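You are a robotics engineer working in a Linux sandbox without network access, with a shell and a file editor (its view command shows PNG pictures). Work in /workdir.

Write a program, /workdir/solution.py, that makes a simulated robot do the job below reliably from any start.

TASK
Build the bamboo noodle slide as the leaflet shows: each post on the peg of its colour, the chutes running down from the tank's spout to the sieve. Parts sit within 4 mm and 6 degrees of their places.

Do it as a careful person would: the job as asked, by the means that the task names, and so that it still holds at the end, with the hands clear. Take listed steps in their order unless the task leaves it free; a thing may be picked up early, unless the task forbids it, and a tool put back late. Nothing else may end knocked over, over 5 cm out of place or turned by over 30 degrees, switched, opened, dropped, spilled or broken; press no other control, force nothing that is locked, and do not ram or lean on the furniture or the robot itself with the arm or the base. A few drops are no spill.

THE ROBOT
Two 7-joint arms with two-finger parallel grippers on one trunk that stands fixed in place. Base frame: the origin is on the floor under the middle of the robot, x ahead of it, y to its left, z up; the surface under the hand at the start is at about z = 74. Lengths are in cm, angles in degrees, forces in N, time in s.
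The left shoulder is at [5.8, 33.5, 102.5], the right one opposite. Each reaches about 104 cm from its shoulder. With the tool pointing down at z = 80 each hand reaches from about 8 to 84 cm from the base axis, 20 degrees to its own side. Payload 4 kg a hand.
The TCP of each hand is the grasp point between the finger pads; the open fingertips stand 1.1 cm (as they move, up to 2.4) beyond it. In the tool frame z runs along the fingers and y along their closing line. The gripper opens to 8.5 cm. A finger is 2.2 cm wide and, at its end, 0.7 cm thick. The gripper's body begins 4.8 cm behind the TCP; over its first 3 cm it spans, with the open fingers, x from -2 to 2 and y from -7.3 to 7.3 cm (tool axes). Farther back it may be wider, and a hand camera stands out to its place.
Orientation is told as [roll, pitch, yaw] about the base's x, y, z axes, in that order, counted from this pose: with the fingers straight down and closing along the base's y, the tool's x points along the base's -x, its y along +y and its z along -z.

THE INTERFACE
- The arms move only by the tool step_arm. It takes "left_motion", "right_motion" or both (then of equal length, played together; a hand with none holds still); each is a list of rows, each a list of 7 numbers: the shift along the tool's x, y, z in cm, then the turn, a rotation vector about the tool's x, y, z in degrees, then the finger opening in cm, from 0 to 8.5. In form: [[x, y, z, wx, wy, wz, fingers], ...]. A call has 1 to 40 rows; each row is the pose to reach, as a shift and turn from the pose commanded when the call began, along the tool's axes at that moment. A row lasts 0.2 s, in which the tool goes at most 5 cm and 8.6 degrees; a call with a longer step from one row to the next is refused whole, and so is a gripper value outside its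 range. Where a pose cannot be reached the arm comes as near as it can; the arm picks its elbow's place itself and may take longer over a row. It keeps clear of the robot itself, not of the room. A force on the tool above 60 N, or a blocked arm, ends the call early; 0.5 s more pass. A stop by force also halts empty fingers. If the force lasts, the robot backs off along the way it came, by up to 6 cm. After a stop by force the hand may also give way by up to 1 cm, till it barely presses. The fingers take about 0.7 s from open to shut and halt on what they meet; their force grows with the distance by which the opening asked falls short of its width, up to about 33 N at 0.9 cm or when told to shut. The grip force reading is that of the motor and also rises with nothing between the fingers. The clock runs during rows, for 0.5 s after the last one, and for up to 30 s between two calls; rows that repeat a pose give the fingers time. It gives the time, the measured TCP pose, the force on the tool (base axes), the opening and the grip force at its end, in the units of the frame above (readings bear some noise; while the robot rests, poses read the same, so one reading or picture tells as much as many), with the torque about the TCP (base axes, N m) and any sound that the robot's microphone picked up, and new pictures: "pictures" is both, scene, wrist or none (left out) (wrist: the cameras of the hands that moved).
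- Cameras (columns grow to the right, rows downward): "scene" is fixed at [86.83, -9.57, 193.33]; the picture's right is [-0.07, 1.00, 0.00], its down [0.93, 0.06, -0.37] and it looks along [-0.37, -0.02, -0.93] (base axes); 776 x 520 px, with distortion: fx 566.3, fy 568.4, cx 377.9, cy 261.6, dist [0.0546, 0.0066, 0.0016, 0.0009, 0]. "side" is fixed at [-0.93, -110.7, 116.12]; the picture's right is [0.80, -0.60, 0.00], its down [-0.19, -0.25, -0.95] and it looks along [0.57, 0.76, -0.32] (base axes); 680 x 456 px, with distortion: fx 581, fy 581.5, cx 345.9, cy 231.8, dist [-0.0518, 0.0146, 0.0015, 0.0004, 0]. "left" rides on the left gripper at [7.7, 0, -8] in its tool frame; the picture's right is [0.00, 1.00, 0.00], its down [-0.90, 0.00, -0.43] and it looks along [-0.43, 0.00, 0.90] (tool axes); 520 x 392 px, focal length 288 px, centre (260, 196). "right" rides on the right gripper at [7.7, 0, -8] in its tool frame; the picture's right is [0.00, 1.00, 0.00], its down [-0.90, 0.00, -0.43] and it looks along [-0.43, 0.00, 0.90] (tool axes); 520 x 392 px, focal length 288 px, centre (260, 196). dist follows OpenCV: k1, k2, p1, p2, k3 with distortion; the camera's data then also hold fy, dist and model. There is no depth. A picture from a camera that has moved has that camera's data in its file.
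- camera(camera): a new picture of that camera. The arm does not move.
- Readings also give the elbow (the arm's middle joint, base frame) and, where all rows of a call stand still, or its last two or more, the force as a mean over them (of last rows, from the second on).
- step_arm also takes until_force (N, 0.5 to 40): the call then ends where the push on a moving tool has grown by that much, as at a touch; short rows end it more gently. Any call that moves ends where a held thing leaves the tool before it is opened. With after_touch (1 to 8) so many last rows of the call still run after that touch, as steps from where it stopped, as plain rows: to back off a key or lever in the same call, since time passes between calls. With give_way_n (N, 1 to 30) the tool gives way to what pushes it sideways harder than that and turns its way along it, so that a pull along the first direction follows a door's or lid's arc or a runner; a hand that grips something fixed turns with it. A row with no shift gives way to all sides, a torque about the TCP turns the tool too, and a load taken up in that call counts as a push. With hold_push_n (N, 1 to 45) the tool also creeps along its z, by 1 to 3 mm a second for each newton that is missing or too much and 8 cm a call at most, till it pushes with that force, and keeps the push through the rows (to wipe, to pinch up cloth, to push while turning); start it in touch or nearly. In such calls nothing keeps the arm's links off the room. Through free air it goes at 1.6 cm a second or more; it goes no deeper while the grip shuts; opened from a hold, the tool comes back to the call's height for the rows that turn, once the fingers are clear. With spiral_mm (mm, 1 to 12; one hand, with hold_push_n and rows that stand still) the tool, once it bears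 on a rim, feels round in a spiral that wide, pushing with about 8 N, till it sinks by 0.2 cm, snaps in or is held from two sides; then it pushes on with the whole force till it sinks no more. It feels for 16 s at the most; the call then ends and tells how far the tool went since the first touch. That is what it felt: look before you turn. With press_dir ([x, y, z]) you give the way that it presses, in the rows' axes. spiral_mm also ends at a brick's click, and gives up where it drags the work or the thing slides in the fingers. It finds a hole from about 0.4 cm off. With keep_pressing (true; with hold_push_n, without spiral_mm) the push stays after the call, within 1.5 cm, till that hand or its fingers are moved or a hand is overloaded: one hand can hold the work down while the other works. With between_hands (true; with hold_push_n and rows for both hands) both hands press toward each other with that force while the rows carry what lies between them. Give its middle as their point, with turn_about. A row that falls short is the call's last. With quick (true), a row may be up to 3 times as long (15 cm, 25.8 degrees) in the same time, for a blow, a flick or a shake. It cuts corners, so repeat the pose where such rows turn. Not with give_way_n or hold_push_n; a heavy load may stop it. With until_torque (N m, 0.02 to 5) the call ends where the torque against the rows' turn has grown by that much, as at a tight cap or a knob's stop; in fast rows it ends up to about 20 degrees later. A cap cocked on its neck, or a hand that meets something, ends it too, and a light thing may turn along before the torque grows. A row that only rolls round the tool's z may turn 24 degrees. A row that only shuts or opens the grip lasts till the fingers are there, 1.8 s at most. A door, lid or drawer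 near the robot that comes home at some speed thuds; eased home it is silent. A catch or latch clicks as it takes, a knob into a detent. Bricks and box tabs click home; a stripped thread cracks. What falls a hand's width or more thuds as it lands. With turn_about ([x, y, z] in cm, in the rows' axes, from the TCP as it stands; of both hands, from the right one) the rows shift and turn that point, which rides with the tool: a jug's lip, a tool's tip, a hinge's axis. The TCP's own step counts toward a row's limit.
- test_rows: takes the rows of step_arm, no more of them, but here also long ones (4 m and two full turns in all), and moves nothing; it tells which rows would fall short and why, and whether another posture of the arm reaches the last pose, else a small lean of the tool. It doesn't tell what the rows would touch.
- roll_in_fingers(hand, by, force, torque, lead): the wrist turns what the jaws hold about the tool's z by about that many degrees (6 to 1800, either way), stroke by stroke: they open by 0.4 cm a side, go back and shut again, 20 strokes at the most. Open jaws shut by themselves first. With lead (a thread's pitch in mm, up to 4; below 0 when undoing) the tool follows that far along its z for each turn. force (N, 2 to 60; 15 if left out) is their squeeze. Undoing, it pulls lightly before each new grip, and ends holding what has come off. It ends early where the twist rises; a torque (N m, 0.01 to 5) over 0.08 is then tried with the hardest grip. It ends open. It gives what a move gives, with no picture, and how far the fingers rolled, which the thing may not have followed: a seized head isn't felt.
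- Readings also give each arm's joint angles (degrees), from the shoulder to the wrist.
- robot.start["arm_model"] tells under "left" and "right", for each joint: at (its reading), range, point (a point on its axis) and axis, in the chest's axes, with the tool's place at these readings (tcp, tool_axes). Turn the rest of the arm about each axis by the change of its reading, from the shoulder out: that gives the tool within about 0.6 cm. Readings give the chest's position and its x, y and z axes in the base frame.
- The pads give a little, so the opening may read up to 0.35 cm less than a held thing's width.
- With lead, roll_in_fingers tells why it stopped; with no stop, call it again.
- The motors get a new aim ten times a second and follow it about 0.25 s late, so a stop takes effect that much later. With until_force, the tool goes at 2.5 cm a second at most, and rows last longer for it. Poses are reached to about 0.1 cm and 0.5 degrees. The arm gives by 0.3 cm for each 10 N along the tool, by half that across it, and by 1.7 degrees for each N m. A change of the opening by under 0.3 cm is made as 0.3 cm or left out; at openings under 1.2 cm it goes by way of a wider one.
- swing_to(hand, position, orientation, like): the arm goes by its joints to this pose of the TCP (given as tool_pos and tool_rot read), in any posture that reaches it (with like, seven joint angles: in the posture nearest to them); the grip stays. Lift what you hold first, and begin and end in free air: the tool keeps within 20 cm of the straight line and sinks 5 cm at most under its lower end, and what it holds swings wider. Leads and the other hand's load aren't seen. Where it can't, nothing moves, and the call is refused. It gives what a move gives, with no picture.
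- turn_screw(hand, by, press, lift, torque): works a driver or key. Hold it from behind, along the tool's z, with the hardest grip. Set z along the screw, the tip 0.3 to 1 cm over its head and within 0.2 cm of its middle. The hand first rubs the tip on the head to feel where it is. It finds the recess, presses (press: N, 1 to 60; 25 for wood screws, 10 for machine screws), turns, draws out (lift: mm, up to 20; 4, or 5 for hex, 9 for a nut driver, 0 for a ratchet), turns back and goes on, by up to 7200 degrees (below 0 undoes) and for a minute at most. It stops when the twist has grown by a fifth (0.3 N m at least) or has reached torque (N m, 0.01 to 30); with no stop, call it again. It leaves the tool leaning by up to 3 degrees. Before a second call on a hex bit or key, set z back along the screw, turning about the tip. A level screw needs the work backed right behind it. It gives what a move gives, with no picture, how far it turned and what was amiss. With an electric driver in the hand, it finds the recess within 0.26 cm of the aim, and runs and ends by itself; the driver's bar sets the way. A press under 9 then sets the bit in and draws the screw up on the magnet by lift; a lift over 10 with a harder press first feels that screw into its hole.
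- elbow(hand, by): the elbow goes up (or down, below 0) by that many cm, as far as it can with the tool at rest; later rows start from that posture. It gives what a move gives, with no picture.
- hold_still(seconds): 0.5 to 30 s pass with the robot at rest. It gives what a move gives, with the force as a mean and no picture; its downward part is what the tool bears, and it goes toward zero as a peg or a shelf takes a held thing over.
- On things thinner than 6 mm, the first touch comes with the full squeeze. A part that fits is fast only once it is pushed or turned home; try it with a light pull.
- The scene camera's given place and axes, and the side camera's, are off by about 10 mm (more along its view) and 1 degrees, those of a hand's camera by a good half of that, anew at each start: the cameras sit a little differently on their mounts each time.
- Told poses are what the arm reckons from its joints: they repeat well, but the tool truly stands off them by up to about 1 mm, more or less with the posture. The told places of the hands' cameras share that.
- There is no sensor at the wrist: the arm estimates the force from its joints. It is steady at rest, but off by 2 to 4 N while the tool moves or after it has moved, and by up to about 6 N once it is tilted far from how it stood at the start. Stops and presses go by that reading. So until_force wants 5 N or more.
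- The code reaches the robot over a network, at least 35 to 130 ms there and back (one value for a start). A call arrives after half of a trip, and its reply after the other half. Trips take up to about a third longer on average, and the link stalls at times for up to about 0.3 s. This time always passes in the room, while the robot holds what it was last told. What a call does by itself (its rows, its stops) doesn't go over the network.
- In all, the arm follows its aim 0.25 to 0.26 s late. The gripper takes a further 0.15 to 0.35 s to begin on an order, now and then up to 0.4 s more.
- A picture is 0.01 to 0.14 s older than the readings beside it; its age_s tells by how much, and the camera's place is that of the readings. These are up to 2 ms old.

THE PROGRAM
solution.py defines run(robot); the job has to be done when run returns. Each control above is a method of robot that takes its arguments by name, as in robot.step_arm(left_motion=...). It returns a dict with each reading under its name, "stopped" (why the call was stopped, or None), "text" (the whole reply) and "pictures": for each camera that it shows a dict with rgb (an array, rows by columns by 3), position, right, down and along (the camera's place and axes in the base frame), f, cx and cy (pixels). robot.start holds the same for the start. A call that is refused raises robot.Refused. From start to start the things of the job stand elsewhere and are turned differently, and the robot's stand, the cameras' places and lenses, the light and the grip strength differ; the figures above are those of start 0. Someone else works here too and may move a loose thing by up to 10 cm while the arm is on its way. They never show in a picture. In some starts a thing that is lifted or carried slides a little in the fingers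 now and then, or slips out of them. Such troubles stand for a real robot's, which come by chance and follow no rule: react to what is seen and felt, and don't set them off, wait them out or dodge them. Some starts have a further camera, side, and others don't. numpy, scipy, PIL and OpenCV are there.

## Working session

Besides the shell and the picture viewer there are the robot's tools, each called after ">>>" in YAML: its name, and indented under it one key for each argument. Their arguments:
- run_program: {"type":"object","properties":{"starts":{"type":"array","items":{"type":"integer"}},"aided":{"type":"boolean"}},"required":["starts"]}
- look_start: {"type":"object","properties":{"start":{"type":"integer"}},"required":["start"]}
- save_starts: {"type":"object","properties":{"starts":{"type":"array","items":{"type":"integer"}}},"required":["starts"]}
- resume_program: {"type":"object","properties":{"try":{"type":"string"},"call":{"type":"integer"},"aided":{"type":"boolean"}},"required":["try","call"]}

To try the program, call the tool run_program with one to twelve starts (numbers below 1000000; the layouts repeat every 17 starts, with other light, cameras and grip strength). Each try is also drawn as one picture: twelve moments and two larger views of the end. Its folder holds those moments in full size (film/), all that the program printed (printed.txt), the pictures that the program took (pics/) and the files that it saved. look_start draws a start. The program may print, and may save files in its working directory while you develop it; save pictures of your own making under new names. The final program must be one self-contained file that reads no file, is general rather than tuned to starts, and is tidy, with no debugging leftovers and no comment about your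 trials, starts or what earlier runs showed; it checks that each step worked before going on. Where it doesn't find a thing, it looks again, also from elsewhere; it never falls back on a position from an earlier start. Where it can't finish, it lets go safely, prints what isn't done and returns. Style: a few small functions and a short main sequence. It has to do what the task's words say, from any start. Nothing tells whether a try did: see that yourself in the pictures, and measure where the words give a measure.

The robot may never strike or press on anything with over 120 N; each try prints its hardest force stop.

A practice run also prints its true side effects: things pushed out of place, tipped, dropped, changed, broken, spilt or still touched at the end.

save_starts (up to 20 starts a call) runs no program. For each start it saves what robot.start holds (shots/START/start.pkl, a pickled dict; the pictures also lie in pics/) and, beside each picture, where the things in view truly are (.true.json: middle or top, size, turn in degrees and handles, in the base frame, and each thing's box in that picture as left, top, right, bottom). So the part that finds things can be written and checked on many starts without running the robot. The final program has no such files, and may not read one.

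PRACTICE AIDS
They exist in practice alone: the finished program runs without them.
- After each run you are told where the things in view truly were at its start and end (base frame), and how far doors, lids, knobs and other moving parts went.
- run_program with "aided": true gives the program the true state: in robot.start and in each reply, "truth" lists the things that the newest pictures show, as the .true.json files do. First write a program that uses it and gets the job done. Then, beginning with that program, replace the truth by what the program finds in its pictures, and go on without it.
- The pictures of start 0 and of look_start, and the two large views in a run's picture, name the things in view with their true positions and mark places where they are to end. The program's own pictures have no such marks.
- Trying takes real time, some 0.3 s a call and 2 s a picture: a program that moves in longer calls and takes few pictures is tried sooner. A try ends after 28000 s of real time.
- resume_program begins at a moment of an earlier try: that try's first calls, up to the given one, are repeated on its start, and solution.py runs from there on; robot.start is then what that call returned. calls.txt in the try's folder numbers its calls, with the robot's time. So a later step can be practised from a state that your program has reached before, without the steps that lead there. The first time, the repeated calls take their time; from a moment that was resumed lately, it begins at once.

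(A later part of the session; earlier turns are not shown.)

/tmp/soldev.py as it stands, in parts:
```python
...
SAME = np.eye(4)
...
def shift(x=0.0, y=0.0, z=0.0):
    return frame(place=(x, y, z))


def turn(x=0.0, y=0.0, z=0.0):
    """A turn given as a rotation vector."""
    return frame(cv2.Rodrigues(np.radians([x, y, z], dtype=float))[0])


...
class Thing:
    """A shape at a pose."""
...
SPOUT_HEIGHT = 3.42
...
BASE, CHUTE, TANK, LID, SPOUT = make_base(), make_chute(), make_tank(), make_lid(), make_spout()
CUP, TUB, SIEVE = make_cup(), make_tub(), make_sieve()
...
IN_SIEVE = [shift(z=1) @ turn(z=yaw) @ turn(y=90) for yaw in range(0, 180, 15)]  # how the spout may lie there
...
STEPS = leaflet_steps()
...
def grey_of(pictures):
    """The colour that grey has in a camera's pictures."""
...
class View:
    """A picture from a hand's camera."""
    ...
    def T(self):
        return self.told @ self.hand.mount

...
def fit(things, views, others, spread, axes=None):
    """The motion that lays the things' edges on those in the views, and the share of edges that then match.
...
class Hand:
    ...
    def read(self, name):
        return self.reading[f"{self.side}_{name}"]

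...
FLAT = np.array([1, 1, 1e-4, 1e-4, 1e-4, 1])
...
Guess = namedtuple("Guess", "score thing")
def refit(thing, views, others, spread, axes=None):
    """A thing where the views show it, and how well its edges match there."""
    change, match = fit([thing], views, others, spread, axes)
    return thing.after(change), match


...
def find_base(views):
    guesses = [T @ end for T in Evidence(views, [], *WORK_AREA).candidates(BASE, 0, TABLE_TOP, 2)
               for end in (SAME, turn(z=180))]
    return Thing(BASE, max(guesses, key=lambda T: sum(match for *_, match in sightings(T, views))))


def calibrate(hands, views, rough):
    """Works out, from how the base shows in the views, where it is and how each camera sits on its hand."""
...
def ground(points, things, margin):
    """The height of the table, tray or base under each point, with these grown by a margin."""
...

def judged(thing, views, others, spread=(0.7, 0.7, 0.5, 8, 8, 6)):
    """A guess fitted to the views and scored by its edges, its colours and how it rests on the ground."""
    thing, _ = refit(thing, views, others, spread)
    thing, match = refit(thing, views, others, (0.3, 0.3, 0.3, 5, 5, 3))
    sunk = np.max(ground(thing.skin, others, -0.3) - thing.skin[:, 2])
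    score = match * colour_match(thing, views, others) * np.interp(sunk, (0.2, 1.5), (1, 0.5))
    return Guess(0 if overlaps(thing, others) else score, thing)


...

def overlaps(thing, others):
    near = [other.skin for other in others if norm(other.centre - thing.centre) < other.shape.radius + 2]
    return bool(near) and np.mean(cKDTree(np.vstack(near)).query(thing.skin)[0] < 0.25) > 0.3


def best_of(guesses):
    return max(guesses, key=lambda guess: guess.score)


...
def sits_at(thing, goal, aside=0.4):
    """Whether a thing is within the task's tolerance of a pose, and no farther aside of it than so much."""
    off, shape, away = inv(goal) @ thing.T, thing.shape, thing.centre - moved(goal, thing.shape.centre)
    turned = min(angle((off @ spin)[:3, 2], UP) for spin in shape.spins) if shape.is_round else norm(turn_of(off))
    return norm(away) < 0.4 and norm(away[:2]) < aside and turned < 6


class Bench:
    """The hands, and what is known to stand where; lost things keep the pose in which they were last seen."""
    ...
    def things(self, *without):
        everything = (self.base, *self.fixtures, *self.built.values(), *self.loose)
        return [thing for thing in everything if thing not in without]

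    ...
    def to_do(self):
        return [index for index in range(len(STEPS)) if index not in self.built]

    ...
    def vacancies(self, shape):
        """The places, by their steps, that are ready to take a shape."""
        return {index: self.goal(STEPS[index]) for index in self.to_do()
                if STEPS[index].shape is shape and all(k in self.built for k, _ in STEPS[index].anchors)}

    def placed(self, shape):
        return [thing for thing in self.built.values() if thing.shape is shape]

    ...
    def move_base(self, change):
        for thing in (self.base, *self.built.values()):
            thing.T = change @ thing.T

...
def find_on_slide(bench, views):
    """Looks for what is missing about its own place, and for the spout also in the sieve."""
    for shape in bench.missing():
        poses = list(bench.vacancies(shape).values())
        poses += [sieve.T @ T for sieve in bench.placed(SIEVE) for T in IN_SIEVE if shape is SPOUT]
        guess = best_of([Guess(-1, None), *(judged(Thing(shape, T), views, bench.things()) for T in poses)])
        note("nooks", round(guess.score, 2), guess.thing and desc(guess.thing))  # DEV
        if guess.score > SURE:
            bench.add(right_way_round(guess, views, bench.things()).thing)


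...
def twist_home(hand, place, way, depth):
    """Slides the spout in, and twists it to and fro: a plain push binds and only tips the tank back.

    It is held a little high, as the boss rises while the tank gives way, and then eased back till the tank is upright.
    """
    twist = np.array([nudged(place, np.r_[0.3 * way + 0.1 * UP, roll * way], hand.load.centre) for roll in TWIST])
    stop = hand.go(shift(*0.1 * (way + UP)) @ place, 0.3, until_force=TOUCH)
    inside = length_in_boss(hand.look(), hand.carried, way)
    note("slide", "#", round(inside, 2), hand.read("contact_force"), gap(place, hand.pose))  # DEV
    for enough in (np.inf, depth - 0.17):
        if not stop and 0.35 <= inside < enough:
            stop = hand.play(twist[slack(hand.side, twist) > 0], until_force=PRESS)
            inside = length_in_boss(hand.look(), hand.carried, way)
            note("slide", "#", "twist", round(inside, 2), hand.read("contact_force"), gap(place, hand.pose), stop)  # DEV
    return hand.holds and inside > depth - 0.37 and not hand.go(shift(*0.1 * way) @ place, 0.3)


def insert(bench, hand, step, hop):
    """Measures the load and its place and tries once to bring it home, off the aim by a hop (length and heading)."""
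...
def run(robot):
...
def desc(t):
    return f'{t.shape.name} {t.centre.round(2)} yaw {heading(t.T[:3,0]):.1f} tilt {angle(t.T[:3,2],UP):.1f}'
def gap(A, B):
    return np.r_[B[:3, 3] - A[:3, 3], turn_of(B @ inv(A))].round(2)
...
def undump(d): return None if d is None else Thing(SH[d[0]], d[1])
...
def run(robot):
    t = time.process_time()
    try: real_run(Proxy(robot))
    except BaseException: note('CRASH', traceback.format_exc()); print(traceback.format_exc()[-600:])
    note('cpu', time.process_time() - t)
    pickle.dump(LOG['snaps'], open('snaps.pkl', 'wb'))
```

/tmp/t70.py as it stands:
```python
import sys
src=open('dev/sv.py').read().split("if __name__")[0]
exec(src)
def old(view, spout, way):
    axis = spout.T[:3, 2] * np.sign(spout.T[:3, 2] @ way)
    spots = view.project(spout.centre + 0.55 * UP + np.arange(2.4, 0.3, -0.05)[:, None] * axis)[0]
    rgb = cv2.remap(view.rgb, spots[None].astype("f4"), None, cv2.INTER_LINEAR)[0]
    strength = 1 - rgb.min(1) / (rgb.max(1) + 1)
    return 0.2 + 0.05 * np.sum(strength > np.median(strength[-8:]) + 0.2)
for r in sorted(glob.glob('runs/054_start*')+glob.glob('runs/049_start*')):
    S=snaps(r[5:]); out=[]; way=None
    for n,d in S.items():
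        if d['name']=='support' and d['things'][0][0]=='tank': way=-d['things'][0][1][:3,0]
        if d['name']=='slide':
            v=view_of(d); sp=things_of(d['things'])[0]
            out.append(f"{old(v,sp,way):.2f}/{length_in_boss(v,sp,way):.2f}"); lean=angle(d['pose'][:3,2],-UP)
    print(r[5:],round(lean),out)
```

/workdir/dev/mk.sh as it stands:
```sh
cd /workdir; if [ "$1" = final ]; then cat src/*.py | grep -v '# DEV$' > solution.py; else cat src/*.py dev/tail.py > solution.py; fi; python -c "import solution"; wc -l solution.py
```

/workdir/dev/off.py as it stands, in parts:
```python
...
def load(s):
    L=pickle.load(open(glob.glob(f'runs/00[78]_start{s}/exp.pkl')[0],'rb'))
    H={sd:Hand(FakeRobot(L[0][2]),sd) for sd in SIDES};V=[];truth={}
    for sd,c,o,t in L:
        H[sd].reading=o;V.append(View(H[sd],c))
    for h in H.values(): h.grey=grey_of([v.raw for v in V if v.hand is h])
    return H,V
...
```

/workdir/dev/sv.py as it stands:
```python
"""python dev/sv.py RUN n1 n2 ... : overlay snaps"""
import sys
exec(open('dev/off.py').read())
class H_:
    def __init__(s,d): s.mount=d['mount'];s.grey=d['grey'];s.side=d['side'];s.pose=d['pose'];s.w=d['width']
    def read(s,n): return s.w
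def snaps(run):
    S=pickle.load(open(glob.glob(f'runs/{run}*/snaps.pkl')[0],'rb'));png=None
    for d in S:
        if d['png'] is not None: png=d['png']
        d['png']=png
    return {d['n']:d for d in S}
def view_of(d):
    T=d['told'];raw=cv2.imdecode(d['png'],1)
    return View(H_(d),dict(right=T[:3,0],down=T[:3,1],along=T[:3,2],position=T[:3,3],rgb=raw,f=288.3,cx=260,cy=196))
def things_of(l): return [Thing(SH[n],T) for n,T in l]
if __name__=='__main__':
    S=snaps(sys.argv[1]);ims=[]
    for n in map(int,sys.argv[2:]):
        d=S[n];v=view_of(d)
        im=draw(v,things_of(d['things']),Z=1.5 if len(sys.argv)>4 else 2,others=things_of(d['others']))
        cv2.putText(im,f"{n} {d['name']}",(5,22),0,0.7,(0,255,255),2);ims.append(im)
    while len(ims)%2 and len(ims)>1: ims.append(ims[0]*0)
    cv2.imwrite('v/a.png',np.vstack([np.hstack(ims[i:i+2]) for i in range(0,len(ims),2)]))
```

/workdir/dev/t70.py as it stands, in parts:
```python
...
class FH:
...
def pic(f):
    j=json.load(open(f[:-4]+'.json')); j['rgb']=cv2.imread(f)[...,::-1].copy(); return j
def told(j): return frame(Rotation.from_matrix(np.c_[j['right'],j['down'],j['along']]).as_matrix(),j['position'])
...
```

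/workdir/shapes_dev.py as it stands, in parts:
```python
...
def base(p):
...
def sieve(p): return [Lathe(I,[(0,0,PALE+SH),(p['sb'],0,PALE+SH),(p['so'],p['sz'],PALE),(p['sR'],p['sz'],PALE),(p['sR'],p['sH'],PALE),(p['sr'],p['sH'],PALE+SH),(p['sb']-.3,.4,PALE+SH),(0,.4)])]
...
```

```bash
cd /workdir; cat > dev/t73.py <<'E'
import sys; sys.path.insert(0,'dev')
from t70 import *
real=S.overlaps
def score(t,views,others):
    S.overlaps=lambda *a:False
    g=judged(t,views,others); return f"{g.score:.2f}{'*' if real(g.thing,others) else ' '}{'s' if sits_at(g.thing,t.T) else '-'}"
def one(d):
    sn=pickle.load(open(d+'/snaps.pkl','rb')); last=sn[-1]
    files=sorted(glob.glob(d+'/pics/*_right.png')+glob.glob(d+'/pics/*_left.png'))
    Ts=[told(json.load(open(f[:-4]+'.json'))) for f in files]
    def idx(s): return int(np.argmin([np.abs(T-s['told']).max() for T in Ts]))
    def view(s,k):
        j=pic(files[k]); h=FH(s['mount'],s['grey'],s['width']); h.pose=told(j)@inv(s['told'])@s['pose']; return View(h,j)
    k=idx(last); views=[view(last,i) for i in range(k-3,k+1)]
    al=[undump(t) for t in last['things']+last['others']]
    out=d[5:]+' present'
    for sh in (LID,SPOUT):
        t=[x for x in al if x.shape is sh][0]; out+=f" {sh.name} {score(t,views,[x for x in al if x is not t])}"
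    s=[x for x in sn if x['name']=='placed' and x['things'][0][0]=='tank'][0]
    al=[undump(t) for t in s['things']+s['others']]; v=[view(s,idx(s))]
    out+=' | absent lid '+score(Thing(LID,al[0].T@shift(z=7.4)),v,al)
    out+=' spout '+score(Thing(SPOUT,al[0].T@shift(5.6,0,SPOUT_HEIGHT)@turn(y=90)),v,al)
    s=[x for x in sn if x['name']=='placed' and x['things'][0][0]=='sieve'][0]
    al=[undump(t) for t in s['things']+s['others']]; v=[view(s,idx(s))]; base=[x for x in al if x.shape is BASE][0]
    out+=' posts '+' '.join(score(Thing(STEPS[i].shape,base.T@STEPS[i].T),v,al) for i in (4,5,6,7))
    return out
if __name__=='__main__':
    from multiprocessing import Pool
    for o in Pool(2).map(one,sorted(glob.glob('runs/054_start*'))): print(o)
E
time timeout 280 python dev/t73.py
```

```text
054_start105 present lid 0.68 s spout 0.51 s | absent lid 0.06 - spout 0.06 - posts 0.00 s 0.04 - 0.00 s 0.00 s
054_start106 present lid 0.42 s spout 0.40 s | absent lid 0.07*- spout 0.15 - posts 0.00 s 0.02 - 0.00 s 0.00 s
054_start107 present lid 0.60 s spout 0.54 s | absent lid 0.16*- spout 0.40 - posts 0.00 s 0.02 - 0.00 s 0.00 s
054_start108 present lid 0.66 s spout 0.51 s | absent lid 0.05*- spout 0.51 - posts 0.02 - 0.03 - 0.00 s 0.00 -
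054_start109 present lid 0.53 s spout 0.39*s | absent lid 0.10*- spout 0.05 - posts 0.00 s 0.02 - 0.02 - 0.00 s
054_start110 present lid 0.52 s spout 0.31 s | absent lid 0.18*- spout 0.12 - posts 0.00 s 0.01 - 0.00 s 0.00 s
054_start111 present lid 0.59 s spout 0.51 s | absent lid 0.06*- spout 0.03*- posts 0.00 s 0.00 s 0.00 s 0.01 -
054_start112 present lid 0.63*s spout 0.54 s | absent lid 0.21*- spout 0.33*s posts 0.02 - 0.04 - 0.00 s 0.02 -
054_start113 present lid 0.59 s spout 0.53 s | absent lid 0.11*- spout 0.36 - posts 0.01 - 0.05 - 0.00 s 0.03 -
054_start114 present lid 0.56 s spout 0.50 s | absent lid 0.02 - spout 0.27 - posts 0.03 - 0.03 - 0.00 s 0.07 -
054_start115 present lid 0.68 s spout 0.50*s | absent lid 0.10 - spout 0.04*- posts 0.00 s 0.03 - 0.00 s 0.00 s
054_start116 present lid 0.61*s spout 0.52*s | absent lid 0.08*- spout 0.37 - posts 0.00 s 0.03 - 0.00 s 0.00 s
real	0m4.315s
user	0m7.659s
sys	0m0.369s
```

```bash
cd /workdir; cp -r src /tmp/src_c; cat dev/ed.py; python - <<'E'
import re
def sub(f,a,b):
    s=open(f).read(); assert s.count(a)==1,(f,a,s.count(a)); open(f,'w').write(s.replace(a,b))
E_,G,H='src/e_bench.py','src/g_look.py','src/h_task.py'
import subprocess
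print(subprocess.run('grep -n "judged(" src/*.py',shell=True,capture_output=True,text=True).stdout)
sub(E_,'''def judged(thing, views, others, spread=(0.7, 0.7, 0.5, 8, 8, 6)):
    """A guess fitted to the views and scored by its edges, its colours and how it rests on the ground."""
    thing, _ = refit(thing, views, others, spread)
''','''def judged(thing, views, others, snug=0.3):
    """A guess fitted to the views and scored by its edges, its colours and how it rests on the ground.

    It is void if a larger share of its surface than snug lies against other things.
    """
    thing, _ = refit(thing, views, others, (0.7, 0.7, 0.5, 8, 8, 6))
''')
sub(E_,'return Guess(0 if overlaps(thing, others) else score, thing)','return Guess(0 if overlap(thing, others) > snug else score, thing)')
sub(E_,'def overlaps(thing, others):','def overlap(thing, others):')
sub(E_,'return bool(near) and np.mean(cKDTree(np.vstack(near)).query(thing.skin)[0] < 0.25) > 0.3','return np.mean(cKDTree(np.vstack(near)).query(thing.skin)[0] < 0.25) if near else 0')
sub(G,'''        poses = list(bench.vacancies(shape).values())
        poses += [sieve.T @ T for sieve in bench.placed(SIEVE) for T in IN_SIEVE if shape is SPOUT]
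        guess = best_of([Guess(-1, None), *(judged(Thing(shape, T), views, bench.things()) for T in poses)])
''','''        in_sieve = [sieve.T @ T for sieve in bench.placed(SIEVE) for T in IN_SIEVE if shape is SPOUT]
        guesses = [judged(Thing(shape, T), views, bench.things(), snug=0.5) for T in bench.vacancies(shape).values()]
        guesses += [judged(Thing(shape, T), views, bench.things()) for T in in_sieve]
        guess = best_of([Guess(-1, None), *guesses])
''')
sub(H,'''then eased back till the tank is upright.
''','''then eased back till the tank is upright.
    Once it is half in it can be let go and measured; drawing it back would take the tank along.
''')
sub(H,'return hand.holds and inside > depth - 0.37 and not','return hand.holds and inside > depth / 2 and not')
E
cat src/*.py dev/tail.py > /tmp/soldev.py; cat > dev/t74.py <<'E'
import sys; sys.path.insert(0,'dev')
from t70 import *
s=[x for x in pickle.load(open('runs/054_start105/snaps.pkl','rb')) if x['name']=='load'][-1]
camtool=inv(s['told'])@s['pose']; P='runs/061_start135/pics/'
first=('004','007','009','012','015','017','020','047','051')
h=FH(SAME,grey_of([cv2.imread(P+n+'_right.png')[...,::-1] for n in first[:7]]),8.5); h.side='right'
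def V(n):
    j=pic(P+n+'_right.png'); h.pose=told(j)@camtool; return View(h,j)
vs=[V(n) for n in first]; base=calibrate([h],vs,find_base(vs)); print(desc(base))
class R: start={}
for names in (('549','551','553','555'),('586','588','591','593'),('624','626','628','631'),('894','896','898','901'),('938','940','942','945')):
    b=Bench(R); b.base=Thing(BASE,base.T.copy()); views=[V(n) for n in names]
    for i in range(16): b.built[i]=Thing(STEPS[i].shape,base.T@STEPS[i].T)
    site=[b.base,*b.built.values()]; b.move_base(fit(site,views,[],FLAT*0.5)[0])
    for snug in (0.3,0.5):
        print(names[0],snug,[(sh.name,round(g.score,2),round(overlap(g.thing,b.things()),2),sits_at(g.thing,T),gap(T,g.thing.T)[:3]) for sh in (LID,SPOUT) for T in b.vacancies(sh).values() for g in [judged(Thing(sh,T),views,b.things(),snug)]])
    S.note=lambda *a:None
    find_on_slide(b,views); print('  to do',b.to_do(),[desc(t) for t in b.loose])
E
time timeout 200 python dev/t74.py
```

```text
A,B,C,D,E,F,G,H=['src/'+n for n in 'a_geometry.py b_parts.py c_sight.py d_arm.py e_bench.py f_plan.py g_look.py h_task.py'.split()]
def sub(f,a,b):
    s=open(f).read(); assert s.count(a)==1,(f,a,s.count(a)); open(f,'w').write(s.replace(a,b))
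def swap(f,start,end,new):
    s=open(f).read(); a=s.index(start); b=s.index(end,a+1) if end else len(s); open(f,'w').write(s[:a]+new+s[b:])
src/e_bench.py:99:def judged(thing, views, others, spread=(0.7, 0.7, 0.5, 8, 8, 6)):
src/e_bench.py:132:        rival = judged(Thing(guess.thing.shape, guess.thing.T @ other), views, others)
src/e_bench.py:148:    best = best_of([Guess(-1, None), *(judged(hint, views, known) for hint in hints)])
src/e_bench.py:153:            best = best_of([best, *(judged(Thing(shape, T), views, known) for T in guesses)])
src/g_look.py:268:        guess = best_of([Guess(-1, None), *(judged(Thing(shape, T), views, bench.things()) for T in poses)])

base [ 47.63 -24.96  75.7 ] yaw -89.2 tilt 0.0
549 0.3 [('lid', 0, np.float64(0.34), np.True_, array([-0.1 , -0.04, -0.05])), ('spout', np.float64(0.53), np.float64(0.18), np.False_, array([-0.03, -0.59, -0.3 ]))]
549 0.5 [('lid', np.float64(0.58), np.float64(0.34), np.True_, array([-0.1 , -0.04, -0.05])), ('spout', np.float64(0.53), np.float64(0.18), np.False_, array([-0.03, -0.59, -0.3 ]))]
  to do [17] ['spout [ 56.11 -19.27  93.72] yaw 91.8 tilt 98.6']
586 0.3 [('lid', 0, np.float64(0.3), np.True_, array([-0.11, -0.04, -0.02])), ('spout', np.float64(0.42), np.float64(0.18), np.False_, array([-0.2 , -0.51,  0.05]))]
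586 0.5 [('lid', np.float64(0.6), np.float64(0.3), np.True_, array([-0.11, -0.04, -0.02])), ('spout', np.float64(0.42), np.float64(0.18), np.False_, array([-0.2 , -0.51,  0.05]))]
  to do [17] ['spout [ 55.93 -19.21  94.07] yaw 88.5 tilt 95.5']
624 0.3 [('lid', 0, np.float64(0.36), np.True_, array([-0.1 , -0.03, -0.06])), ('spout', np.float64(0.47), np.float64(0.22), np.False_, array([-0.12, -0.42, -0.17]))]
624 0.5 [('lid', np.float64(0.61), np.float64(0.36), np.True_, array([-0.1 , -0.03, -0.06])), ('spout', np.float64(0.47), np.float64(0.22), np.False_, array([-0.12, -0.42, -0.17]))]
  to do [17] ['spout [ 56.03 -19.11  93.85] yaw -3.5 tilt 90.0']
894 0.3 [('lid', 0, np.float64(0.32), np.True_, array([-0.06, -0.02, -0.01])), ('spout', np.float64(0.16), np.float64(0.26), np.True_, array([-0.2 , -0.11, -0.05]))]
894 0.5 [('lid', np.float64(0.64), np.float64(0.32), np.True_, array([-0.06, -0.02, -0.01])), ('spout', np.float64(0.16), np.float64(0.26), np.True_, array([-0.2 , -0.11, -0.05]))]
  to do [17] []
938 0.3 [('lid', 0, np.float64(0.36), np.True_, array([-0.07, -0.03, -0.04])), ('spout', np.float64(0.07), np.float64(0.23), np.False_, array([ 0.11, -0.15,  0.94]))]
938 0.5 [('lid', np.float64(0.59), np.float64(0.36), np.True_, array([-0.07, -0.03, -0.04])), ('spout', np.float64(0.07), np.float64(0.23), np.False_, array([ 0.11, -0.15,  0.94]))]
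  to do [17] []
real	0m15.458s
user	0m22.656s
sys	0m0.226s
```

```bash
cd /workdir; sh dev/mk.sh final; cp solution.py /tmp/final_d.py; python dev/unused.py; awk 'length>120' solution.py | wc -l; grep -c -E "DEV|note\(|snap\(|overlaps" solution.py; diff /tmp/final_c.py solution.py
```

```text
2009 solution.py
unused local edges {'eye'}
undefined set()
longest functions [(19, 'peek'), (19, 'plan_move'), (22, 'next_move'), (28, 'leaflet_steps'), (28, 'route'), (33, 'fit')]
0
0
987,989c987,992
< def judged(thing, views, others, spread=(0.7, 0.7, 0.5, 8, 8, 6)):
<     """A guess fitted to the views and scored by its edges, its colours and how it rests on the ground."""
<     thing, _ = refit(thing, views, others, spread)
---
> def judged(thing, views, others, snug=0.3):
>     """A guess fitted to the views and scored by its edges, its colours and how it rests on the ground.
> 
>     It is void if a larger share of its surface than snug lies against other things.
>     """
>     thing, _ = refit(thing, views, others, (0.7, 0.7, 0.5, 8, 8, 6))
993c996
<     return Guess(0 if overlaps(thing, others) else score, thing)
---
>     return Guess(0 if overlap(thing, others) > snug else score, thing)
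1008c1011
< def overlaps(thing, others):
---
> def overlap(thing, others):
1010c1013
<     return bool(near) and np.mean(cKDTree(np.vstack(near)).query(thing.skin)[0] < 0.25) > 0.3
---
>     return np.mean(cKDTree(np.vstack(near)).query(thing.skin)[0] < 0.25) if near else 0
1538,1540c1541,1544
<         poses = list(bench.vacancies(shape).values())
<         poses += [sieve.T @ T for sieve in bench.placed(SIEVE) for T in IN_SIEVE if shape is SPOUT]
<         guess = best_of([Guess(-1, None), *(judged(Thing(shape, T), views, bench.things()) for T in poses)])
---
>         in_sieve = [sieve.T @ T for sieve in bench.placed(SIEVE) for T in IN_SIEVE if shape is SPOUT]
>         guesses = [judged(Thing(shape, T), views, bench.things(), snug=0.5) for T in bench.vacancies(shape).values()]
>         guesses += [judged(Thing(shape, T), views, bench.things()) for T in in_sieve]
>         guess = best_of([Guess(-1, None), *guesses])
1726a1731
>     Once it is half in it can be let go and measured; drawing it back would take the tank along.
1735c1740
<     return hand.holds and inside > depth - 0.37 and not hand.go(shift(*0.1 * way) @ place, 0.3)
---
>     return hand.holds and inside > depth / 2 and not hand.go(shift(*0.1 * way) @ place, 0.3)
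```

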